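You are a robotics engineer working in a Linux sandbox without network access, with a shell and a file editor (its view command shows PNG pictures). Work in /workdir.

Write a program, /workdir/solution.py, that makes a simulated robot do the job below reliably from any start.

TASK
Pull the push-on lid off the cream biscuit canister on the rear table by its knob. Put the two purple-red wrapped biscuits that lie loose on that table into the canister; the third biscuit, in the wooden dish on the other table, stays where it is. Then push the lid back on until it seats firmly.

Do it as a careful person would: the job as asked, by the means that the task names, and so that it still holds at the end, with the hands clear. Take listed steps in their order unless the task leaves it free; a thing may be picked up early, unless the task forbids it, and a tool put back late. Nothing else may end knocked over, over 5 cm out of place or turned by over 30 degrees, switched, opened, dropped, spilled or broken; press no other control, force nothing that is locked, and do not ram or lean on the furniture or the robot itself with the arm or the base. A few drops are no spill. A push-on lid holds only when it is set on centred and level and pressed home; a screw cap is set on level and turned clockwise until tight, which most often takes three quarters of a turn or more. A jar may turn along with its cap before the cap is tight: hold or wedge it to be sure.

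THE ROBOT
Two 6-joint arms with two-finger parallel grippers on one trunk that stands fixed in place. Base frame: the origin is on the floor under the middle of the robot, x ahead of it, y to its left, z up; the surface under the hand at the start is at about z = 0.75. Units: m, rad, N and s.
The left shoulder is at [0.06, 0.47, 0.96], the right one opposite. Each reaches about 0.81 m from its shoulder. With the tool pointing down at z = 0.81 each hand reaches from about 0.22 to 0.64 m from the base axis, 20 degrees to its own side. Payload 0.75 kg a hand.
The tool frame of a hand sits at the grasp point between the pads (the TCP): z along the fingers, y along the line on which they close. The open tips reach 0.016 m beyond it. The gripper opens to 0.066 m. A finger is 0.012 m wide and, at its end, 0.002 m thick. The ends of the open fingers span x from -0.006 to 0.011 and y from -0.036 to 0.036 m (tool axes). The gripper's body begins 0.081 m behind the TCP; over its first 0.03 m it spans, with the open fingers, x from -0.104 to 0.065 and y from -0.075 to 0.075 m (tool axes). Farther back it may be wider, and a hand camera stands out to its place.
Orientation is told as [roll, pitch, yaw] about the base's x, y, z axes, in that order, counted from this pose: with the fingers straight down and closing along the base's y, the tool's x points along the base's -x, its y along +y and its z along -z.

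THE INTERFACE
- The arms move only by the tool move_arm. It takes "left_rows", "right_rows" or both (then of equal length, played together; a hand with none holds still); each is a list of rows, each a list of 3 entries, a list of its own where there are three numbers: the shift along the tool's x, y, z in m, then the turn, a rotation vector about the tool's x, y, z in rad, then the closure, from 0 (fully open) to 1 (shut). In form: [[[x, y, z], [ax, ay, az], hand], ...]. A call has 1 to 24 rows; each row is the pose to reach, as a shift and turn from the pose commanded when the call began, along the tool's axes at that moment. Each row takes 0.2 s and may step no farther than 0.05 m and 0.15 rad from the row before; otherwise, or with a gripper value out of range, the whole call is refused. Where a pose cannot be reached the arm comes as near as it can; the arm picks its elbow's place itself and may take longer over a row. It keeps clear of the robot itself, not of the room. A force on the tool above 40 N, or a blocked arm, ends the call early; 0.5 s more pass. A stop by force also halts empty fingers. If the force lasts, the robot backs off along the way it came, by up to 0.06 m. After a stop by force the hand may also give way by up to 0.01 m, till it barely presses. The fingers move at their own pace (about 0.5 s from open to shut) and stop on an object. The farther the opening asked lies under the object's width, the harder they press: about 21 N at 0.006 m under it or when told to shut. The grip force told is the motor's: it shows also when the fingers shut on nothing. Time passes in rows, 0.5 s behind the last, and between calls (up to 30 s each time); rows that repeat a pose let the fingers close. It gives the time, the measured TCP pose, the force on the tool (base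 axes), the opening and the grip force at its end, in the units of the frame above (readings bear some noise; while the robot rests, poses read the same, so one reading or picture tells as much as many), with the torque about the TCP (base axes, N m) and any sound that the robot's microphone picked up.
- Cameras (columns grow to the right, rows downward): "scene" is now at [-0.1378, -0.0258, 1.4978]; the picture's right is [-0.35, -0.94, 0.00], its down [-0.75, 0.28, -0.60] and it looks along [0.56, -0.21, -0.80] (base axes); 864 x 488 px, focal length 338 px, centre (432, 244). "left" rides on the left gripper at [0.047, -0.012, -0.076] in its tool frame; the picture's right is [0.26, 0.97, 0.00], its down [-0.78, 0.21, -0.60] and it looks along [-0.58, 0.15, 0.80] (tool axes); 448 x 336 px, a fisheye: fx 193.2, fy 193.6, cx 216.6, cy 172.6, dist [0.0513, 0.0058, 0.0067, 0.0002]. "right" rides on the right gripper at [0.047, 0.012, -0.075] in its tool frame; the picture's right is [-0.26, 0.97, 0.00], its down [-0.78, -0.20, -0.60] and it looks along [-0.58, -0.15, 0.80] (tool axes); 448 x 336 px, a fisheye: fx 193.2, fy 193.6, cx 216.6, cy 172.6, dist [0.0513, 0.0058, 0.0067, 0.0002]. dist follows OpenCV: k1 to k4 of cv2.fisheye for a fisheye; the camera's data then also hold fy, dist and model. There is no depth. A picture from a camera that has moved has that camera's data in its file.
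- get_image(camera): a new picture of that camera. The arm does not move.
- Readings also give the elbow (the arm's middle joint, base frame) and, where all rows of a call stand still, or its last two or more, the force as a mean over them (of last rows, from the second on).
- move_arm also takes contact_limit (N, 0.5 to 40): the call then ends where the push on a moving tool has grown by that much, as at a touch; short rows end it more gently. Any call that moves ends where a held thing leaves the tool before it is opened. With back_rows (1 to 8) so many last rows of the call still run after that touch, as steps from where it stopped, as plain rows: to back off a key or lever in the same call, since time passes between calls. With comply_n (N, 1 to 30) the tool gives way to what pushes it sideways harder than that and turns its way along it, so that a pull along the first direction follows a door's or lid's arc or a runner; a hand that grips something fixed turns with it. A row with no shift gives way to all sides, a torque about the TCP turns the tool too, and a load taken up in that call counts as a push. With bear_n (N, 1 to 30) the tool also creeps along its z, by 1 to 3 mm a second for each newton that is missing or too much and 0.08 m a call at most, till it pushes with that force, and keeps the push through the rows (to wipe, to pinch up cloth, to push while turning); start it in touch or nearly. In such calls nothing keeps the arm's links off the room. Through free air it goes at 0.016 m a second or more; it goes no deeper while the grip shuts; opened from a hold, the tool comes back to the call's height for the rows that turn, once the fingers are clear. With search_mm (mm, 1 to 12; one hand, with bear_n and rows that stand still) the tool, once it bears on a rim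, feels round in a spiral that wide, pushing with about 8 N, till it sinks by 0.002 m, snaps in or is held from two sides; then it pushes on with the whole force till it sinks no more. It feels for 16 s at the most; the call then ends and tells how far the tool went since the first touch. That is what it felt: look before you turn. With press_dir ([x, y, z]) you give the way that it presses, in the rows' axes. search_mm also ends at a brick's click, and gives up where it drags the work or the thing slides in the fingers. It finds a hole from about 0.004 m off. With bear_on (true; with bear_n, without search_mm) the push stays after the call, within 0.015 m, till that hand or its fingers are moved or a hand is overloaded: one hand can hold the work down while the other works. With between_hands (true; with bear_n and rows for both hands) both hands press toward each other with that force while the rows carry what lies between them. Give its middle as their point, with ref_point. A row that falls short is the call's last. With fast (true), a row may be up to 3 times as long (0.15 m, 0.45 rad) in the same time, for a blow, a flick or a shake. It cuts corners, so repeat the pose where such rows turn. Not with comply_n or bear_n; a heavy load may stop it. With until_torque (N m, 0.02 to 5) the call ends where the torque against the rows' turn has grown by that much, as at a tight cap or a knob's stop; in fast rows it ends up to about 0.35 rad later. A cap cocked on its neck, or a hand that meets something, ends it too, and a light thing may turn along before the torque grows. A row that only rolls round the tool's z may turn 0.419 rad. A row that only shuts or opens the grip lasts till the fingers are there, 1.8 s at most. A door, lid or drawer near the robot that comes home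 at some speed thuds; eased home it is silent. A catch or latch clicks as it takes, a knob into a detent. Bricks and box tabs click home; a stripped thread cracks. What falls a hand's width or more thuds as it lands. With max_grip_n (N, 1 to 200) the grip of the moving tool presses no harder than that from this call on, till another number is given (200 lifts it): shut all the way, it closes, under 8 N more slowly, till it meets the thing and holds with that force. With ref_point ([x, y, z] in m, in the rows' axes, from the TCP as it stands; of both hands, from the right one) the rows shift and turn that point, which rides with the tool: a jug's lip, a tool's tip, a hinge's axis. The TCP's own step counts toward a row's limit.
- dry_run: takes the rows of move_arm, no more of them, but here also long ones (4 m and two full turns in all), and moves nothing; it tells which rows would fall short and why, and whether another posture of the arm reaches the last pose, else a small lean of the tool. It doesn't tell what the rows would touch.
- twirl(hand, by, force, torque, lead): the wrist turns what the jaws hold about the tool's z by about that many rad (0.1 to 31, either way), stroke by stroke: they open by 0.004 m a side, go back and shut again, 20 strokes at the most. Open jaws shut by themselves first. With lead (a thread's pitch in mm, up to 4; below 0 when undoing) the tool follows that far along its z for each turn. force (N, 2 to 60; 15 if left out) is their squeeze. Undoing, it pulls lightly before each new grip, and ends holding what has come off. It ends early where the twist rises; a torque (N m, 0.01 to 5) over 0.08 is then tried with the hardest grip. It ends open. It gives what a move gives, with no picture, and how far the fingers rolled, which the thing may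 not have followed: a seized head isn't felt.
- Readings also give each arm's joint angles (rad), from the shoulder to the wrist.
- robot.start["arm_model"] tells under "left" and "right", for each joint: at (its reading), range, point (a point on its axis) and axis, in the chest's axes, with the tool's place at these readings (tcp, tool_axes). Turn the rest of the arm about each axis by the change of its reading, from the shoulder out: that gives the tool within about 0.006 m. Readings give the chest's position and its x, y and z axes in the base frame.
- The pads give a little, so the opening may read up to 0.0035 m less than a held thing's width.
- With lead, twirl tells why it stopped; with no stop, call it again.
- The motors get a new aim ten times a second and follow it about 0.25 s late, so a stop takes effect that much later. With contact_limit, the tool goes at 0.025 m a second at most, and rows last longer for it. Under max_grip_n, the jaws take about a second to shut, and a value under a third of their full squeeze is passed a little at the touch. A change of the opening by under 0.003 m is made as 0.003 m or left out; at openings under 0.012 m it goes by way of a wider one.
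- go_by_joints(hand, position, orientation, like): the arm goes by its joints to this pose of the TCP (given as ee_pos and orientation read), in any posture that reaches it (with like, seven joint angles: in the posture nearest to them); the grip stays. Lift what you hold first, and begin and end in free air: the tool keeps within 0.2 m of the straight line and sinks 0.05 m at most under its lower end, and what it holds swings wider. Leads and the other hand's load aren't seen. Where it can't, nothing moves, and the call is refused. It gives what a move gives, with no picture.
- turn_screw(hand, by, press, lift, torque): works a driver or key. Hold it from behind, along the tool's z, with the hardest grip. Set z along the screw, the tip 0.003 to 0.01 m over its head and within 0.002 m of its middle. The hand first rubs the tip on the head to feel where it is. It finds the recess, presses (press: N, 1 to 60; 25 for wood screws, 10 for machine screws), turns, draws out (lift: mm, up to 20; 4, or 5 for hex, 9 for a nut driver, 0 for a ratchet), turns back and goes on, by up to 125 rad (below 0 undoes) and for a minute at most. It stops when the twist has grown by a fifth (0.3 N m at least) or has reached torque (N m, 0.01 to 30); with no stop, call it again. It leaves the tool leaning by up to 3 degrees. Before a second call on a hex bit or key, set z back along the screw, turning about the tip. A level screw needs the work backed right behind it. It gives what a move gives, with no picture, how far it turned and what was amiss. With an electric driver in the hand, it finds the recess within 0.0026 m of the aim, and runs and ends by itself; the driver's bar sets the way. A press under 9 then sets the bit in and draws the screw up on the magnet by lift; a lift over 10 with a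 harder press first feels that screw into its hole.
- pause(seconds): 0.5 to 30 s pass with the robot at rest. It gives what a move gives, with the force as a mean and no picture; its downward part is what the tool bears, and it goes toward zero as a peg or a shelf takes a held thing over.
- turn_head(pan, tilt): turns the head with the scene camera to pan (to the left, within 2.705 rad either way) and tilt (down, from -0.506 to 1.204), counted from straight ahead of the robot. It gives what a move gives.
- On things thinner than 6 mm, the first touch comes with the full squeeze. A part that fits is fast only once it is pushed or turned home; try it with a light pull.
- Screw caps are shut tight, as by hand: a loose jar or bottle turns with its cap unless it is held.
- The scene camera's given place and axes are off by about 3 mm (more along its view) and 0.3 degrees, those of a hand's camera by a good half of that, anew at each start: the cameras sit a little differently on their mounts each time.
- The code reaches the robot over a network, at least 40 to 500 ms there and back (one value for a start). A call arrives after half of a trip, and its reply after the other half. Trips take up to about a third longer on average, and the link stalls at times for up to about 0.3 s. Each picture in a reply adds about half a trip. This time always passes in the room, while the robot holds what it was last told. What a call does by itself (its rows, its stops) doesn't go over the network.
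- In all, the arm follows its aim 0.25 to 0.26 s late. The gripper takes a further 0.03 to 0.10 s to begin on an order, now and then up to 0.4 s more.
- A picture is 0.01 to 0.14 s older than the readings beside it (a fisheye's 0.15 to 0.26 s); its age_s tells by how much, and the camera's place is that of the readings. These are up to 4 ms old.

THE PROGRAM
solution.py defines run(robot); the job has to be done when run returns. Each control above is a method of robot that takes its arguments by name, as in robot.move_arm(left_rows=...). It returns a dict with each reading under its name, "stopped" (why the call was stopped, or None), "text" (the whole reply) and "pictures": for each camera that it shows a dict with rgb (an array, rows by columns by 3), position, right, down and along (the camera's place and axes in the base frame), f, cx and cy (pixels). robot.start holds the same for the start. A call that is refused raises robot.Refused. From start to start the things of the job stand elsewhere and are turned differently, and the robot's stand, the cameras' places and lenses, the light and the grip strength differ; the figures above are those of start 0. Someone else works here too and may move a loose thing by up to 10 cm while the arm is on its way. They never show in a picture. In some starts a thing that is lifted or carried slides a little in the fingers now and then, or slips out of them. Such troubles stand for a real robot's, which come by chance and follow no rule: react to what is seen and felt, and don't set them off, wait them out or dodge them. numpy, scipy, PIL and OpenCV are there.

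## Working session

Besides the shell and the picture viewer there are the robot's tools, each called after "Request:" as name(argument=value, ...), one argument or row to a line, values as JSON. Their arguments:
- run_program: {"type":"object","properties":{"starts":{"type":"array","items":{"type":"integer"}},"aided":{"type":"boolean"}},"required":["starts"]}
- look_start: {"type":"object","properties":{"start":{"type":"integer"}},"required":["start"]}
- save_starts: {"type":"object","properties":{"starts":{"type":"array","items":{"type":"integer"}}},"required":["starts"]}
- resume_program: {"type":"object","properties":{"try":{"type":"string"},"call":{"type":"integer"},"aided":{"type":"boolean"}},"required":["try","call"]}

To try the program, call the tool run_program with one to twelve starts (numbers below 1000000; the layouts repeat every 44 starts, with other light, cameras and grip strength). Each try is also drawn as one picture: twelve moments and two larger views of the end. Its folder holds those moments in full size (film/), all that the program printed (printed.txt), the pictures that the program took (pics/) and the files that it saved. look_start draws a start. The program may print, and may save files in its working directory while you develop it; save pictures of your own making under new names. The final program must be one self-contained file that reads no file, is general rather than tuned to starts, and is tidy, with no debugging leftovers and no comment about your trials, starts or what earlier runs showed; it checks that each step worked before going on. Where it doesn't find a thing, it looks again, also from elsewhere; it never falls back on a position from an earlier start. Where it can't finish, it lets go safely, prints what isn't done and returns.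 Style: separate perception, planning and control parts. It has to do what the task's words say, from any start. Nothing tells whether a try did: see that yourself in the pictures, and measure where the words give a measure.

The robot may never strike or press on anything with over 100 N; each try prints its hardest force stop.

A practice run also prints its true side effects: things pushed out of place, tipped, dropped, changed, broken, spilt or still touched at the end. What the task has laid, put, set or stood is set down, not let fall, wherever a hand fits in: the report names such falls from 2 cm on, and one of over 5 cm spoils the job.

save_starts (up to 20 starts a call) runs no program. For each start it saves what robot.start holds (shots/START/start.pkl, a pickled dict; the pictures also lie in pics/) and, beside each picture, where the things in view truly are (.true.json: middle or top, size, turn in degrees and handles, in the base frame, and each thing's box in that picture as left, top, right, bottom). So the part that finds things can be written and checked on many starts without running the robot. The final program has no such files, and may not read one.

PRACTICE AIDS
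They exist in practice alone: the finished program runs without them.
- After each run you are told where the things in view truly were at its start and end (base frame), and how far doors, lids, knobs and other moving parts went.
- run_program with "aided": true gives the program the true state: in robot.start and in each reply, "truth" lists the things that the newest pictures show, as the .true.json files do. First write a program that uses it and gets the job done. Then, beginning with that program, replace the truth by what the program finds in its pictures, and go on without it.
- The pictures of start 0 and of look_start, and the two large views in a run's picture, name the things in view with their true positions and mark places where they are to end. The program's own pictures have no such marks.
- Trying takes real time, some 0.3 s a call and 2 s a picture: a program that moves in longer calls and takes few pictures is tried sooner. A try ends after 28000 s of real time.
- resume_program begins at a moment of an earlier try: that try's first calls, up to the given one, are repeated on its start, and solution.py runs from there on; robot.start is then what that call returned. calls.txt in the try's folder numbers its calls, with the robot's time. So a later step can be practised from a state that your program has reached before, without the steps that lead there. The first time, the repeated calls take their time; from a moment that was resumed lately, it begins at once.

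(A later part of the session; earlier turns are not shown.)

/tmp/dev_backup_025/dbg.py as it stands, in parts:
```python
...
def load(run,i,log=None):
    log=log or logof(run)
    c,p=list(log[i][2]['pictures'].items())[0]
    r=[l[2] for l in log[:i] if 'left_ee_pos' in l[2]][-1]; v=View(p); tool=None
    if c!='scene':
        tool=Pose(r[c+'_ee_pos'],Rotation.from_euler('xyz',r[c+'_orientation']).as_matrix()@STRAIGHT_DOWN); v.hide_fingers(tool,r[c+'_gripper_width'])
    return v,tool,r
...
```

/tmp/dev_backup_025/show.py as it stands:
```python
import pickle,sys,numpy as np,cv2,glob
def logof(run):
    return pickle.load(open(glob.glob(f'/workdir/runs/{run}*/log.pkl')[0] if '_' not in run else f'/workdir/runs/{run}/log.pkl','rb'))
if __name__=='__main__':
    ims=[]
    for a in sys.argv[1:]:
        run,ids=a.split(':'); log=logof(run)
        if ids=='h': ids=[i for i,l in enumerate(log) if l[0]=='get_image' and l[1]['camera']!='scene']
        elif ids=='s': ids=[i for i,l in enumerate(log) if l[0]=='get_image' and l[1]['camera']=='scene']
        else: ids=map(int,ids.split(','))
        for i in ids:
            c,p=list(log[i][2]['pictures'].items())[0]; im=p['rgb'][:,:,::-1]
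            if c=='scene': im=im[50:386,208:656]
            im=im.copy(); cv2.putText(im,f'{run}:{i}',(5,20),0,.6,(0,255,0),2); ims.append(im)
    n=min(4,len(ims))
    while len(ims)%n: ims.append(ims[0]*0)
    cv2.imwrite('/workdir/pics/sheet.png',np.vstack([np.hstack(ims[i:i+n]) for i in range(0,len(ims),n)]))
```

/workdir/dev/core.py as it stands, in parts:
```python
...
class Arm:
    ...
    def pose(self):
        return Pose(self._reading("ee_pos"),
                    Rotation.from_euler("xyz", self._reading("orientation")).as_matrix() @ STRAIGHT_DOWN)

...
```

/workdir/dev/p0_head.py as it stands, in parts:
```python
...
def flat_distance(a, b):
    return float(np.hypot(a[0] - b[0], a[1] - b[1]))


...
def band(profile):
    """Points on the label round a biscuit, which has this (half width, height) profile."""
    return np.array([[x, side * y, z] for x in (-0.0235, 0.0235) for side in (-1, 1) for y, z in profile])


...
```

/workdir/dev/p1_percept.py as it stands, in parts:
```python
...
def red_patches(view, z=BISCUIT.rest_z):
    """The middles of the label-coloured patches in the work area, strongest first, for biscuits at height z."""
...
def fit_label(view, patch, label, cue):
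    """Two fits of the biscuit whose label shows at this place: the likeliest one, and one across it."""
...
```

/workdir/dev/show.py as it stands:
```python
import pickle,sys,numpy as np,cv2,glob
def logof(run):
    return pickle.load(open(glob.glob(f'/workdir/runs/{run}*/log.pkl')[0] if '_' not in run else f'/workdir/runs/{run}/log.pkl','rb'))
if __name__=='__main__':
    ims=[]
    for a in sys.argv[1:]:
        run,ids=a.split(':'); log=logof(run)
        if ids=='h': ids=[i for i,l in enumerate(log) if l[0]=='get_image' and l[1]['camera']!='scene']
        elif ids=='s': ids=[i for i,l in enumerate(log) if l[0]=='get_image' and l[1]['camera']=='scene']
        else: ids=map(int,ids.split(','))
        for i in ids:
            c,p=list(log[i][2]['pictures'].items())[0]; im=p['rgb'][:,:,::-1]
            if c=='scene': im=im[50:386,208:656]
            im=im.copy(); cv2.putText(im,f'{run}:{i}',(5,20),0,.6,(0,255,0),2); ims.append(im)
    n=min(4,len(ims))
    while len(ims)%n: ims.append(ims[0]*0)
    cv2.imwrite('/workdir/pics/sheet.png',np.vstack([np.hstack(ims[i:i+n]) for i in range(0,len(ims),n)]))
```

View /workdir/pics/sheet.png

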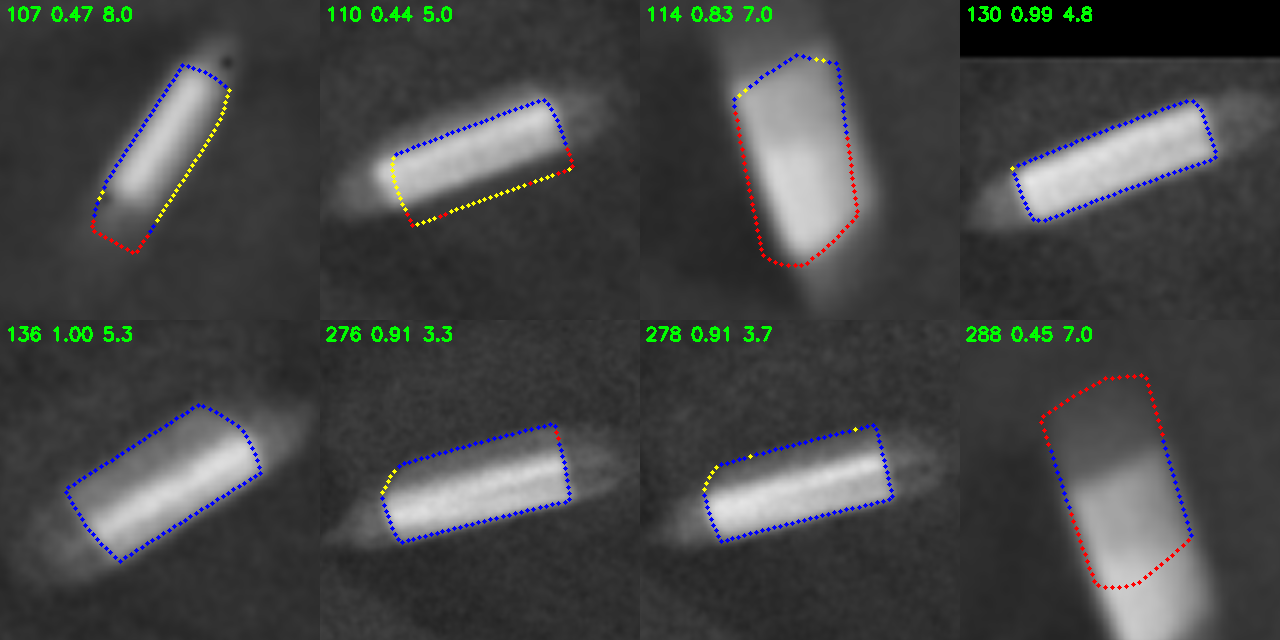

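```bash
cd /workdir/dev; cat > t_edge3.py <<'EOF'
from dbg import *
run='027_start88'; log=logof(run)
P=np.array([.318,-.196,.758]); V=[]
for i in (107,110,130,136,276,278,284,314,316):
    if log[i][0]!='get_image': continue
    v,tool,r=load(run,i,log)
    V+=[(i,v,p) for p in red_patches(v) if flat_distance(p,P)<.06]
print([i for i,_,_ in V])
for w in (.0055,.0065,.0075):
  for z in (.010,.016,.020):
    L=band([(w,z),(w*.9,.0237),(.0014,.0255)])
    S=[max(fit_label(v,p,L,'red'),key=lambda s:s.support) for i,v,p in V]
    print(w,z,[f'{s.support:.2f}' for s in S],[((s.pose.p-P)*1000).round().astype(int).tolist() for s in S][:6:2])
EOF
python3 t_edge3.py
```

```text
[107, 110, 130, 136, 276, 278, 284, 314, 316]
0.0055 0.01 ['0.85', '0.89', '0.59', '0.76', '0.95', '0.89', '0.95', '0.93', '0.96'] [[-4, 6, 0], [-9, 12, 8], [-5, 8, 6]]
0.0055 0.016 ['0.96', '1.00', '0.59', '1.00', '0.96', '1.00', '1.00', '0.91', '0.99'] [[-1, 4, 0], [-9, 12, 9], [-6, 6, 9]]
0.0055 0.02 ['1.00', '0.79', '0.60', '0.81', '0.70', '0.71', '0.61', '0.64', '0.72'] [[-4, 5, 0], [-9, 12, 9], [-6, 6, 9]]
0.0065 0.01 ['0.85', '0.89', '1.00', '0.61', '0.56', '0.89', '0.89', '0.88', '0.89'] [[-4, 6, 0], [-7, 15, 10], [-5, 6, 5]]
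0.0065 0.016 ['0.93', '0.94', '0.72', '0.89', '0.88', '0.89', '0.90', '0.88', '0.88'] [[-1, 4, 0], [-8, 14, 9], [-1, 7, -2]]
0.0065 0.02 ['1.00', '1.00', '0.74', '0.99', '1.00', '1.00', '1.00', '1.00', '1.00'] [[-4, 5, 0], [-9, 13, 10], [-6, 5, 8]]
0.0075 0.01 ['0.57', '0.62', '1.00', '0.65', '0.65', '0.54', '0.57', '0.88', '0.56'] [[-5, 5, 0], [-8, 13, 6], [-7, 6, 6]]
0.0075 0.016 ['0.81', '0.89', '1.00', '0.64', '0.82', '0.90', '0.89', '0.88', '0.91'] [[-2, 3, 0], [-8, 14, 8], [5, 8, -16]]
0.0075 0.02 ['0.90', '0.89', '1.00', '0.90', '0.89', '0.89', '0.89', '0.89', '0.90'] [[-4, 4, 0], [-8, 14, 5], [1, 7, -8]]
```

```bash
cd /workdir/dev; ls; wc -l p*.py; cat p0_head.py
```

```text
build.sh
cal_bis.py
cal_knob.py
cal_lid.py
cam0.py
core.py
d_blind.py
d_fake.py
d_fill.py
d_survey.py
dbg.py
dwrap.py
e1.py
e2.py
e3.py
e4.py
e5.py
e6.py
e7.py
feat.py
kin0.py
lib0.py
mk_survey.py
notes.sh
ov.py
p0_head.py
p1_percept.py
p2_plan.py
p3_ctrl.py
p4_job.py
rect.py
reg_k.py
sheet.py
show.py
survey.pkl
t_edge.py
t_edge2.py
t_edge3.py
t_elb.py
t_false.py
t_false2.py
t_far.py
t_held.py
t_knob.py
t_lag.py
t_lag2.py
t_lag3.py
t_lidmc.py
t_map.py
t_mc.py
t_moved.py
t_off.py
t_plan.py
t_reach.py
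t_scene.py
t_vis.py
t_wall.py
v_fit.py
v_hand.py
v_lid.py
  194 p0_head.py
  421 p1_percept.py
  376 p2_plan.py
  228 p3_ctrl.py
  359 p4_job.py
 1578 total
"""Open the biscuit canister, put the two loose biscuits in, and push the lid home.

The file has five parts: geometry, perception, planning, control, and the job that uses them.
Lengths are in m, angles in rad, forces in N; places are in the robot's base frame.
"""
import functools
import itertools
from dataclasses import dataclass, replace

import cv2
import numpy as np
from scipy import ndimage
from scipy.spatial.transform import Rotation

# ======================================================================================
# Geometry: poses and the shapes of the things and of the hand
# ======================================================================================

UP = np.array([0.0, 0.0, 1.0])
TABLE_Z = 0.75
WORK_X = (0.20, 0.78)            # the part of the rear table that the hands can get at
WORK_Y = (-0.55, 0.55)

CAN_RADIUS = 0.053               # a canister's pose is at the middle of its mouth
MOUTH_RADIUS = 0.052
RIM_Z = TABLE_Z + 0.135
LID_RADIUS = 0.056               # a lid's pose is the canister's when it is seated
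LID_SKIRT = 0.014
KNOB_Z = 0.025                   # the widest part of the knob, over the lid's origin
KNOB_TOP = 0.031
KNOB_RADIUS = 0.011
BISCUIT_SIZE = np.array([0.094, 0.034, 0.016])    # a biscuit's pose is at its middle, x along it
FULL_OPENING = 0.066
TIP_REACH = 0.016


def turn(vector):
    return Rotation.from_rotvec(vector).as_matrix()


def turn_vector(matrix):
    return Rotation.from_matrix(matrix).as_rotvec()


def rot_x(angle):
    c, s = np.cos(angle), np.sin(angle)
    return np.array([[1, 0, 0], [0, c, -s], [0, s, c]])


def rot_y(angle):
    c, s = np.cos(angle), np.sin(angle)
    return np.array([[c, 0, s], [0, 1, 0], [-s, 0, c]])


def rot_z(angle):
    c, s = np.cos(angle), np.sin(angle)
    return np.array([[c, -s, 0], [s, c, 0], [0, 0, 1]])


def unit(vector):
    return vector / np.linalg.norm(vector, axis=-1, keepdims=True)


def heading(angle):
    return np.array([np.cos(angle), np.sin(angle), 0.0])


def bearing(vector):
    return np.arctan2(vector[1], vector[0])


def flat_distance(a, b):
    return float(np.hypot(a[0] - b[0], a[1] - b[1]))


def angle_between(a, b):
    return float(np.arccos(np.clip(a @ b, -1, 1)))


def swing(a, b):
    """The least rotation that takes the unit vector a to b."""
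    axis = np.cross(a, b)
    return turn(axis * angle_between(a, b) / max(np.linalg.norm(axis), 1e-9))


class Pose:
    def __init__(self, p, R=None):
        self.p = np.array(p, float)
        self.R = np.eye(3) if R is None else R

    def __matmul__(self, other):
        return Pose(self.p + self.R @ other.p, self.R @ other.R)

    def inverse(self):
        return Pose(-self.R.T @ self.p, self.R.T)

    def apply(self, points):
        return np.asarray(points) @ self.R.T + self.p

    def shifted(self, offset):
        return Pose(self.p + offset, self.R)

    def raised(self, height):
        return self.shifted(height * UP)

    def towards(self, other, share):
        step = turn_vector(self.R.T @ other.R)
        return Pose(self.p + share * (other.p - self.p), self.R @ turn(share * step))

    @property
    def axis(self):
        return self.R[:, 2]

    @property
    def yaw(self):
        return bearing(self.R[:, 0])


def revolve(profile, count=48):
    """Points on the solid of revolution with this (radius, height) profile."""
    angles = np.linspace(0, 2 * np.pi, count, endpoint=False)
    return np.array([[r * np.cos(a), r * np.sin(a), z] for r, z in profile for a in angles])


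def box_points(low, high, step=1.0):
    """Points on the faces of a box, at most `step` apart."""
    sides = [np.linspace(a, b, int(np.ceil((b - a) / step)) + 1) for a, b in zip(low, high)]
    grid = np.array(list(itertools.product(*sides)))
    return grid[(np.isclose(grid, low) | np.isclose(grid, high)).any(axis=1)]


def band(profile):
    """Points on the label round a biscuit, which has this (half width, height) profile."""
    return np.array([[x, side * y, z] for x in (-0.0235, 0.0235) for side in (-1, 1) for y, z in profile])


LID_TOP = revolve([(0.054, 0.003), (0.010, 0.013)], 72)
LID_EDGE = revolve([(LID_RADIUS, -LID_SKIRT), (LID_RADIUS, 0.0006), (0.0549, 0.0031), (0.0523, 0.0043)], 72)
LID_SHAPE = np.vstack([LID_TOP, LID_EDGE])
KNOB_SHAPE = revolve([(r, KNOB_Z + side * z) for side in (-1, 1)
                      for r, z in ((0.0108, 0.001), (0.0102, 0.0029), (0.0082, 0.0046), (0.005, 0.0056))], 32)
WHOLE_LID = np.vstack([LID_SHAPE, KNOB_SHAPE])
CAN_SHAPE = revolve([(CAN_RADIUS, 0.0), (CAN_RADIUS, TABLE_Z - RIM_Z)])
BISCUIT_SHAPE = box_points(-BISCUIT_SIZE / 2, BISCUIT_SIZE / 2, 0.017)
LABEL_SHAPE = band([(0.0165, 0.0014), (0.0147, 0.0073), (0.005, 0.008)])
# A biscuit that has fallen may stand on its long edge. Its pose is then as if it lay flat there.
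EDGEWISE_SHAPE = Pose((BISCUIT_SIZE[1] - BISCUIT_SIZE[2]) / 2 * UP, rot_x(np.pi / 2)).apply(BISCUIT_SHAPE)
EDGEWISE_LABEL = band([(0.007, -0.003), (0.008, 0.009), (0.0073, 0.0237), (0.0014, 0.0255)])


@dataclass
class Kind:
    """What has to be known to handle a thing."""
    shape: np.ndarray
    radius: float                # of the table that it covers
    rest_z: float                # of its origin when it lies on the table
    width: float                 # where it is gripped
    opening: float               # of the fingers that go round it


LID = Kind(WHOLE_LID, LID_RADIUS, TABLE_Z + LID_SKIRT, 2 * KNOB_RADIUS, 0.050)
BISCUIT = Kind(BISCUIT_SHAPE, BISCUIT_SIZE[0] / 2, TABLE_Z + BISCUIT_SIZE[2] / 2, BISCUIT_SIZE[1], 0.064)
EDGEWISE_BISCUIT = replace(BISCUIT, shape=EDGEWISE_SHAPE, width=BISCUIT_SIZE[2])

# Cross-sections of a finger in the tool frame: z, then the span in x, then in y from its pad.
FINGER_SECTIONS = [(TIP_REACH, -0.005, 0.010, 0.000, 0.003), (-0.037, -0.016, 0.021, 0.004, 0.022),
                   (-0.043, -0.017, 0.030, 0.005, 0.025), (-0.053, -0.019, 0.031, 0.007, 0.028),
                   (-0.058, -0.020, 0.021, 0.008, 0.030), (-0.081, -0.020, 0.021, 0.008, 0.036)]
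# Boxes round the rail, the two camera housings, the bracket and the wrist.
HAND_BOXES = [((-0.030, -0.075, -0.120), (0.030, 0.075, -0.081)), ((0.038, -0.026, -0.100), (0.065, 0.026, -0.076)),
              ((-0.104, -0.023, -0.135), (-0.062, 0.023, -0.095)), ((-0.062, -0.020, -0.135), (-0.030, 0.020, -0.115)),
              ((-0.035, -0.035, -0.230), (0.035, 0.035, -0.120))]
HAND_BODY = np.vstack([box_points(low, high, 0.025) for low, high in HAND_BOXES])
HAND_CAMERA = np.array([0.047, 0.0, -0.076])


def finger_corners(opening, side):
    """The corners of one finger's cross-sections: an array of section by corner by xyz."""
    return np.array([[[x, side * (opening / 2 + y), z] for x in (x0, x1) for y in (y0, y1)]
                     for z, x0, x1, y0, y1 in FINGER_SECTIONS])


@functools.lru_cache(maxsize=None)
def finger_points(opening):
    """Points along the edges of both fingers."""
    points = []
    for side in (-1, 1):
        corners = finger_corners(opening, side)
        for a, b in zip(corners, corners[1:]):
            count = int(np.ceil((a[0, 2] - b[0, 2]) / 0.007))
            points += [a + (b - a) * k / count for k in range(count)]
    return np.vstack(points)
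```

```bash
cd /workdir/dev; cat p1_percept.py
```

```text
# ======================================================================================
# Perception
# ======================================================================================

CLEAR, LIKELY, FAINT = 0.67, 0.55, 0.42      # shares of an outline that a picture has to bear out


class View:
    """One picture with its camera, the colour cues taken from it, and what is known to be hidden."""

    def __init__(self, picture):
        self.rgb = np.asarray(picture["rgb"], np.float32)
        left, _, right = np.linalg.svd(np.array([picture["right"], picture["down"], picture["along"]]).T)
        self.pose = Pose(picture["position"], left @ right)
        self.focal = np.array([picture["f"], picture.get("fy", picture["f"])])
        self.centre = np.array([picture["cx"], picture["cy"]]) - 0.5
        self.fisheye = picture.get("dist")
        self.hidden = np.zeros(self.rgb.shape[:2], np.uint8)
        if self.fisheye is not None:
            rows, columns = np.indices(self.hidden.shape)
            self.hidden[np.hypot(columns - self.centre[0], rows - self.centre[1]) > 1.12 * self.focal[0]] = 1
        self.cues = self._colour_cues()

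    def _colour_cues(self):
        """Maps that are high on cream ("pale"), on the label ("red") and on dark things.

        The first two are measured against the wood's own tint, so that shadows, glare and
        the camera's colour cast hardly show in them.
        """
        r, g, b = cv2.split(cv2.GaussianBlur(self.rgb, (0, 0), 0.6))
        warm = (r > 0.6 * np.percentile(r, 90)) & (r > g) & (g > b) & (r < 250)
        if warm.sum() < 200:
            warm = r >= np.median(r)
        blue, green = b[warm] / (r[warm] + 1), g[warm] / (r[warm] + 1)
        wood = blue <= np.median(blue)
        blue, green = np.clip(np.median(blue[wood]), 0.2, 0.65), np.clip(np.median(green[wood]), 0.66, 0.9)
        share = (green - blue) / (1 - blue)
        light = np.maximum(cv2.GaussianBlur(r, (0, 0), 8), 0.7 * np.median(r[warm])) + 25
        pale, red = (b - blue * r) / light, (share * r + (1 - share) * b - g) / light
        return {"pale": pale, "red": red, "glossy red": red + 0.4 * np.clip(pale - 0.12, 0, 0.35),
                "dark": -(r + g + b) / 3 / light, "brown": -b / light,
                "tint": (b + 8) / (r + 8) - blue, "gloom": -np.log(r + g + b + 30)}

    def _distortion(self, theta):
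        return 1 + sum(k * theta ** (2 * i + 2) for i, k in enumerate(self.fisheye))

    def project(self, points):
        local = (np.asarray(points) - self.pose.p) @ self.pose.R
        if self.fisheye is None:
            return self.centre + self.focal * local[..., :2] / np.maximum(local[..., 2:], 1e-3)
        radius = np.maximum(np.hypot(local[..., 0], local[..., 1]), 1e-9)
        theta = np.minimum(np.arctan2(radius, local[..., 2]), 1.9)
        return self.centre + self.focal * local[..., :2] * (theta * self._distortion(theta) / radius)[..., None]

    def on_plane(self, pixels, z):
        """Where the rays of these pixels meet the level z; NaN where they do not."""
        flat = (np.asarray(pixels, float) - self.centre) / self.focal
        radius = np.maximum(np.linalg.norm(flat, axis=-1, keepdims=True), 1e-9)
        theta = np.arctan(radius)
        if self.fisheye is not None:
            for _ in range(8):
                theta = radius / self._distortion(theta)
        rays = np.concatenate([flat * np.sin(theta) / radius, np.cos(theta)], -1) @ self.pose.R.T
        return self.pose.p + rays * (z - self.pose.p[2]) / np.where(rays[..., 2:] < -0.03, rays[..., 2:], np.nan)

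    def sample(self, cue, pixels):
        """The cue at these pixels (an n by m by 2 array); NaN where they are hidden or outside."""
        image = np.where(self.hidden > 0, np.nan, self.cues[cue]).astype(np.float32)
        chunks = np.array_split(pixels.astype(np.float32), len(pixels) // 30000 + 1)
        return np.vstack([cv2.remap(image, chunk, None, cv2.INTER_LINEAR, borderValue=np.nan) for chunk in chunks])

    def outline(self, points, count):
        """Evenly spread points, in order, on the outline of the convex body round these points."""
        along = unit(points.mean(0) - self.pose.p)
        local = (points - self.pose.p) @ swing(UP, along)
        flat = local[:, :2] / np.maximum(local[:, 2:], 1e-3)
        hull = cv2.convexHull((1000 * flat).astype(np.float32), returnPoints=False).ravel()
        hull = np.append(hull, hull[0])
        run = np.append(0, np.cumsum(np.linalg.norm(np.diff(flat[hull], axis=0), axis=1)))
        marks = (np.arange(count) + 0.5) * run[-1] / count
        return np.stack([np.interp(marks, run, points[hull, k]) for k in range(3)], 1)

    def silhouette(self, points, margin=0):
        mask = np.zeros_like(self.hidden)
        polygon = np.clip(self.project(self.outline(points, 80)), -3000, 3000).round().astype(np.int32)
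        cv2.fillPoly(mask, [polygon], 1)
        if margin:
            cv2.polylines(mask, [polygon], True, 1, 2 * margin)
        return mask

    def hide(self, points, margin=2):
        self.hidden |= self.silhouette(points, margin)

    def hide_fingers(self, tool, opening):
        for side in (-1, 1):
            corners = tool.apply(finger_corners(opening, side))
            for pair in zip(corners, corners[1:]):
                self.hide(np.vstack(pair), 5)


@dataclass
class Sighting:
    pose: Pose
    support: float               # the share of the visible outline that is borne out, with its worst part in mind
    seen: float                  # the share of the outline that is not hidden


def find_edges(view, cue, pixels, reach):
    """For a closed outline: its normals, and the distance to and strength of the cue's best fall."""
    tangents = np.roll(pixels, -1, 0) - np.roll(pixels, 1, 0)
    normals = unit(np.stack([tangents[:, 1], -tangents[:, 0]], 1) + 1e-12)
    normals *= np.sign(np.sum(normals * (pixels - pixels.mean(0))))
    steps = np.arange(-reach - 2, reach + 2.1, 0.5)
    values = view.sample(cue, pixels[:, None] + steps[:, None] * normals[:, None])
    falls = (values[:, :-6] + values[:, 1:-5] - values[:, 5:-1] - values[:, 6:]) / 2
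    steps = steps[3:-3]
    visible = np.isfinite(falls[:, np.abs(steps) <= 1.5]).all(1)
    falls = np.nan_to_num(falls)
    best = np.argmax((falls * np.exp(-0.5 * (steps / (1.5 * reach)) ** 2))[:, 1:-1], 1) + 1
    before, peak, after = (falls[np.arange(len(best)), best + k] for k in (-1, 0, 1))
    finer = np.clip(0.25 * (before - after) / np.minimum(before - 2 * peak + after, -1e-6), -0.5, 0.5)
    return normals, steps[best] + finer, np.where(visible, peak, 0), visible


def fit_outline(view, parts, guess, doubt):
    """Move a pose until the outlines of its parts lie on the picture's edges.

    parts: (shape, cue, least edge strength, number of outline points) each.
    doubt: how far off the guess may be in x, y, z and in turns about them; 0 holds that fixed.
    """
    doubt = np.asarray(doubt, float)
    state = np.zeros(6)          # in units of the doubt
    for reach in (3, 2, 2) if view.fisheye is None else (10, 8, 6, 4, 3, 2, 2):      # pixels
        pose = Pose(guess.p + state[:3] * doubt[:3], turn(state[3:] * doubt[3:]) @ guess.R)
        slopes, gaps, trust, visible = [], [], [], []
        for shape, cue, least, count in parts:
            points = view.outline(pose.apply(shape), count)
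            pixels = view.project(points)
            normals, gap, strength, clear = find_edges(view, cue, pixels, reach)
            motions = list(np.eye(3)) + [np.cross(axis, points - pose.p) for axis in np.eye(3)]
            slopes.append(np.stack([np.sum((view.project(points + 1e-4 * m) - pixels) * normals, 1) / 1e-4
                                    for m in motions], 1) * doubt)
            gaps.append(gap)
            trust.append(np.clip(strength / least - 0.5, 0, 1))
            visible.append(clear)
        slopes, gaps, trust, visible = (np.concatenate(a) for a in (slopes, gaps, trust, visible))
        step = np.zeros(6)
        for _ in range(6):
            weights = trust / (1 + ((gaps - slopes @ step) / (0.3 * reach)) ** 2) ** 2
            step = np.linalg.solve(slopes.T @ (weights[:, None] * slopes) + np.eye(6),
                                   slopes.T @ (weights * gaps) - state)
        state += step
    borne = (trust > 0.3) & (np.abs(gaps - slopes @ step) < 1.2)
    pose = Pose(guess.p + state[:3] * doubt[:3], turn(state[3:] * doubt[3:]) @ guess.R)
    cuts = np.cumsum([part[3] for part in parts])[:-1]
    supports = [b.sum() / max(v.sum(), 0.3 * len(v)) for b, v in zip(np.split(borne, cuts), np.split(visible, cuts))]
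    return Sighting(pose, min(np.mean(supports), min(supports) + 0.1), visible.mean())


def search_places(z, around=None, span=0.04, step=0.003):
    """A level grid of places: round a given one, or over the whole work area."""
    spans = (WORK_X, WORK_Y) if around is None else [(c - span, c + span) for c in around[:2]]
    x, y = np.meshgrid(*(np.arange(low, high, step) for low, high in spans))
    return np.stack([x.ravel(), y.ravel(), np.full(x.size, z)], 1)


def probe(view, cue, places, offsets):
    """The cue at these offsets from each place."""
    return view.sample(cue, view.project(places[:, None] + offsets))


def best_places(places, scores, least, count=4):
    """The places that score highest, well apart from each other."""
    scores, best = np.nan_to_num(scores, nan=-1.0), []
    while len(best) < count and scores.max() > least:
        best.append(places[np.argmax(scores)])
        scores[np.linalg.norm(places - best[-1], axis=1) < 0.02] = -1
    return best


def ring_contrast(view, cue, places, inner, outer, cap):
    """By how much the cue is higher on the inner ring round each place than on the outer one."""
    contrast = probe(view, cue, places, revolve([inner], 24)) - probe(view, cue, places, revolve([outer], 24))
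    return np.nansum(np.clip(contrast / cap, -0.5, 1), 1) / (np.isfinite(contrast).sum(1) + 3)


def pose_doubt(view, height=0.008, tilt=0.07, yaw=0.0):
    """How far a thing may seem to be from upright and from its level. A hand camera's pose is loose."""
    if view.fisheye is None:
        return [0.02, 0.02, 0, 0, 0, yaw]
    return [0.02, 0.02, height, tilt, tilt, yaw]


def in_work_area(place, margin=0.04):
    return all(low - margin < value < high + margin for value, (low, high) in zip(place, (WORK_X, WORK_Y)))


def best_sighting(sightings, least):
    good = [s for s in sightings if s.support > least and s.seen > 0.25 and in_work_area(s.pose.p)]
    return max(good, key=lambda s: s.support, default=None)


def fit_lid(view, guess):
    """Fit the cream top and the brown knob. From the side, the skirt does not show against the wall."""
    top = LID_TOP if view.fisheye is None else LID_SHAPE
    return fit_outline(view, [(top, "pale", 0.04, 90), (KNOB_SHAPE, "brown", 0.06, 40)], guess, pose_doubt(view))


def fit_held_lid(view, guess):
    """The fingers hide the knob, but they also keep it in place: the lid mostly turns about it."""
    knob = Pose(KNOB_Z * UP)
    sighting = fit_outline(view, [(LID_SHAPE - knob.p, "pale", 0.04, 120)], guess @ knob,
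                           [0.003, 0.003, 0.003, 0.08, 0.08, 0])
    return replace(sighting, pose=sighting.pose @ knob.inverse())


def find_lid(view, z, around=None, span=0.04, least=CLEAR):
    """The lid, upright with its origin at height z."""
    places = search_places(z, around, span)
    disc = ring_contrast(view, "pale", places, (0.046, 0.006), (0.066, 0.0), 0.12)
    knob = ring_contrast(view, "brown", places, (0.004, KNOB_TOP), (0.018, KNOB_Z), 0.15)
    scores = np.clip(disc, 0, None) * np.clip(knob + 0.1, 0, None)
    guesses = best_places(places, scores, 0.15) + ([] if around is None else [np.append(around[:2], z)])
    return best_sighting([fit_lid(view, Pose(guess)) for guess in guesses], least)


def fit_mouth(view, guess, doubt):
    """Fit the dark inside of the canister, into which the bright rim bleeds by part of a pixel."""
    bleed = 0.6 * np.linalg.norm(guess.p - view.pose.p) / view.focal[0]
    disc = revolve([(MOUTH_RADIUS - bleed, 0.0)], 72)
    return fit_outline(view, [(disc, "dark", 0.10, 120)], guess, doubt)


def fit_mouth_arc(view, guess):
    """Fit the mouth from close over it, where only an arc of it shows between the fingers."""
    nudges = itertools.product((0.0, -0.008, 0.008), repeat=2)
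    return max((fit_mouth(view, guess.shifted([x, y, 0]), [0.01, 0.01, 0.003, 0.02, 0.02, 0]) for x, y in nudges),
               key=lambda sighting: sighting.support - 5 * flat_distance(sighting.pose.p, guess.p))


def find_mouth(view, z, around=None, span=0.05, least=CLEAR):
    """The open canister: a dark disc at height z."""
    places = search_places(z, around, span)
    scores = sum(ring_contrast(view, "gloom", places, (MOUTH_RADIUS - gap, 0.0), (MOUTH_RADIUS + gap, 0.0), 0.7)
                 for gap in (0.004, 0.009)) / 2
    return best_sighting([fit_mouth(view, Pose(place), pose_doubt(view, tilt=0.05))
                          for place in best_places(places, scores, 0.2)], least)


def find_canister(view, around=None, least=CLEAR):
    """The canister's open mouth and its seated lid: one of them at most is there, the other is None."""
    handicap = 0.18              # a mouth's outline is the easier one to match
    mouth, lid = find_mouth(view, RIM_Z, around, 0.08, least + handicap), find_lid(view, RIM_Z, around, 0.08, least)
    if mouth and (lid is None or mouth.support - handicap > lid.support):
        return mouth, None
    return None, lid


def red_patches(view, z=BISCUIT.rest_z):
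    """The middles of the label-coloured patches in the work area, strongest first, for biscuits at height z."""
    red = np.where(view.hidden > 0, 0, view.cues["red"])
    count, labels, _, middles = cv2.connectedComponentsWithStats((red > 0.06).astype(np.uint8))
    patches = []
    for k in range(1, count):
        place = view.on_plane(middles[k], z + 0.004) - 0.004 * UP
        if not in_work_area(place):
            continue
        values = red[labels == k]
        strength = values.sum() * (np.linalg.norm(place - view.pose.p) / view.focal[0]) ** 2
        if values.max() > 0.10 and strength > 1.0e-5:
            patches.append((strength, place))
    return [place for _, place in sorted(patches, key=lambda patch: -patch[0])]


def fit_label(view, patch, label, cue):
    """Two fits of the biscuit whose label shows at this place: the likeliest one, and one across it."""
    places = search_places(patch[2], patch, 0.026, 0.002)
    top = label.max(0) * [[x, y, 0.9] for x in np.linspace(-0.8, 0.8, 5) for y in (-0.67, 0, 0.67)]
    guesses = []
    for yaw in np.arange(0, np.pi, np.pi / 18):
        R = rot_z(yaw)
        border = view.outline(patch + (label + [0.0035, 0.004, 0] * np.sign(label)) @ R.T, 24) - patch
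        inside = np.nan_to_num(np.clip(probe(view, cue, places, top @ R.T), 0, 0.2), nan=0.06)
        outside = np.nan_to_num(np.clip(probe(view, cue, places, border), 0, 0.2))
        scores = inside.mean(1) - 1.2 * outside.mean(1)
        guesses.append((scores.max(), Pose(places[np.argmax(scores)], R)))
    guesses = [pose for _, pose in sorted(guesses, key=lambda guess: -guess[0])]
    across = next(pose for pose in guesses if abs(np.cos(pose.yaw - guesses[0].yaw)) < 0.6)
    doubt = pose_doubt(view, tilt=0.05, yaw=0.3)
    return [fit_outline(view, [(label, cue, 0.04, 80)], guess, doubt) for guess in (guesses[0], across)]


def find_biscuits(view, z=BISCUIT.rest_z, around=None, span=0.06):
    """The biscuits that lie in the work area, or near a place. Glare can turn a label white."""
    found = []
    for patch in red_patches(view, z):
        if around is not None and flat_distance(patch, around) > span:
            continue
        if all(flat_distance(patch, other.pose.p) > 0.04 for other in found):
            tries = []
            for label, cue in itertools.product((LABEL_SHAPE, EDGEWISE_LABEL), ("red", "glossy red")):
                if not best_sighting(tries, 0.8):
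                    tries += fit_label(view, patch, label, cue)
            found += filter(None, [best_sighting(tries, LIKELY)])
    return found


def find_biscuit(view, z, around, yaw):
    """The biscuit that lies near this place at about this turn; either end may be its front."""
    for sighting in find_biscuits(view, z, around):
        along = sighting.pose.R[:, 0] @ heading(yaw)
        if abs(along) > 0.95:
            return replace(sighting, pose=sighting.pose @ Pose([0, 0, 0], rot_z(np.pi * (along < 0))))
    return None


def as_met(seen, tool, grip):
    """Where a thing, seen from this tool pose, will seem to be once the hand has come to its grip.

    The hand's readings are off by a turn, which shows as a tilt of the thing. The way
    that is left to go is off by the same turn.
    """
    target = seen @ grip
    way = swing(seen.axis, UP) @ (target.p - tool.p)
    return seen.shifted(tool.p + way - target.p)


class TableMap:
    """Where the table is bare, and how high whatever else stands on it may be.

    One picture does not tell heights: a thing is taken to be as high as the upright line
    that its outline covers, up to the height of a cup.
    """

    CELL = 0.005
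    CORNER = np.array([0.0, -0.8])
    HEIGHTS = np.linspace(0.01, 0.07, 7)

    def __init__(self, view, behind_canister):
        """The view is the head camera's, with the things of the job hidden."""
        cells = self.CORNER + self.CELL * np.stack(np.indices((200, 320)), -1)
        other = self._not_wood(view) & (1 - view.hidden)
        nearest = ndimage.distance_transform_edt(behind_canister, return_distances=False, return_indices=True)
        other = other[tuple(nearest)]

        def under(mask, height):
            pixels = view.project(np.dstack([cells, np.full(cells.shape[:2], TABLE_Z + height)]))
            return cv2.remap(mask, pixels.astype(np.float32), None, cv2.INTER_NEAREST) > 0

        x, y = cells[:, 0, 0], cells[0, :, 1]
        off_table = (under(other, 0.0)[:, np.abs(y) < 0.3].mean(1) > 0.6) & (x < 0.4)
        on_table = (x > x[off_table].max(initial=WORK_X[0]) + 0.005)[:, None]
        covered = np.logical_and.accumulate([under(other, h - 0.006) for h in self.HEIGHTS]) & on_table
        self.distances = np.array([self._distance_to(layer) for layer in covered])
        usable = on_table & (x < WORK_X[1])[:, None] & (y > WORK_Y[0]) & (y < WORK_Y[1])
        self.bareness = self._distance_to(under(other | view.hidden, 0.0) | ~usable)

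    @staticmethod
    def _not_wood(view):
        tint = np.clip(view.cues["tint"] * 300 + 80, 0, 255).astype(np.uint8)
        odd = np.abs(tint.astype(float) - cv2.medianBlur(tint, 91)) / 300
        other = (odd > 0.09) | (view.cues["tint"] > 0.22) | (view.cues["dark"] > -0.25)
        return cv2.morphologyEx(other.astype(np.uint8), cv2.MORPH_CLOSE, np.ones((5, 5), np.uint8))

    def _distance_to(self, mask):
        return ndimage.distance_transform_edt(~mask) * self.CELL if mask.any() else np.ones(mask.shape)

    def _index(self, points):
        index = np.round((points[..., :2] - self.CORNER) / self.CELL).astype(int)
        return tuple(np.moveaxis(np.clip(index, 0, np.array(self.bareness.shape) - 1), -1, 0))

    def bare_radius(self, points):
        """How far round each of these points the table is seen to be bare."""
        return self.bareness[self._index(points)]

    def gap(self, points):
        """The distance from each of these points to the nearest clutter."""
        over = np.maximum(points[:, 2] - TABLE_Z - self.HEIGHTS[:, None], 0)
        return np.hypot(self.distances[(slice(None), *self._index(points))], over).min(0)


@dataclass
class World:
    canister: Pose
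    is_open: bool
    lid: Pose                    # None if the lid is off and not in sight
    biscuits: list
    hints: list                  # places with the label's colour that did not fit a biscuit
    table: TableMap
    mishaps: tuple = ()          # the side and the tool's pose of each try that went wrong


def read_scene(view, around=None, least=CLEAR, known_lid=None, known_biscuits=()):
    """What the head camera shows while the arms are parked; None if it does not show the canister.

    `around` and `least` guide the search for the canister. The known things are those
    that only a hand camera has shown.
    """
    mouth, lid = find_canister(view, around, least)
    if not (mouth or lid):
        return None
    canister = (mouth or lid).pose
    body = CAN_SHAPE if mouth else np.vstack([CAN_SHAPE, WHOLE_LID])
    view.hide(canister.apply(body), 2)
    behind_canister = view.hidden.copy()
    if mouth:
        lid = find_lid(view, LID.rest_z) or known_lid
        if lid:
            view.hide(lid.pose.apply(WHOLE_LID), 2)
    biscuits = [sighting.pose for sighting in find_biscuits(view)]
    either_way = np.vstack([BISCUIT_SHAPE, EDGEWISE_SHAPE])
    for biscuit in biscuits:
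        view.hide(biscuit.apply(either_way), 4)
    hints = red_patches(view)
    for biscuit in known_biscuits:
        if all(flat_distance(biscuit.p, other.p) > 0.05 for other in biscuits):
            biscuits.append(biscuit)
            view.hide(biscuit.apply(either_way), 10)
    return World(canister, bool(mouth), lid and lid.pose, biscuits, hints, TableMap(view, behind_canister))
```

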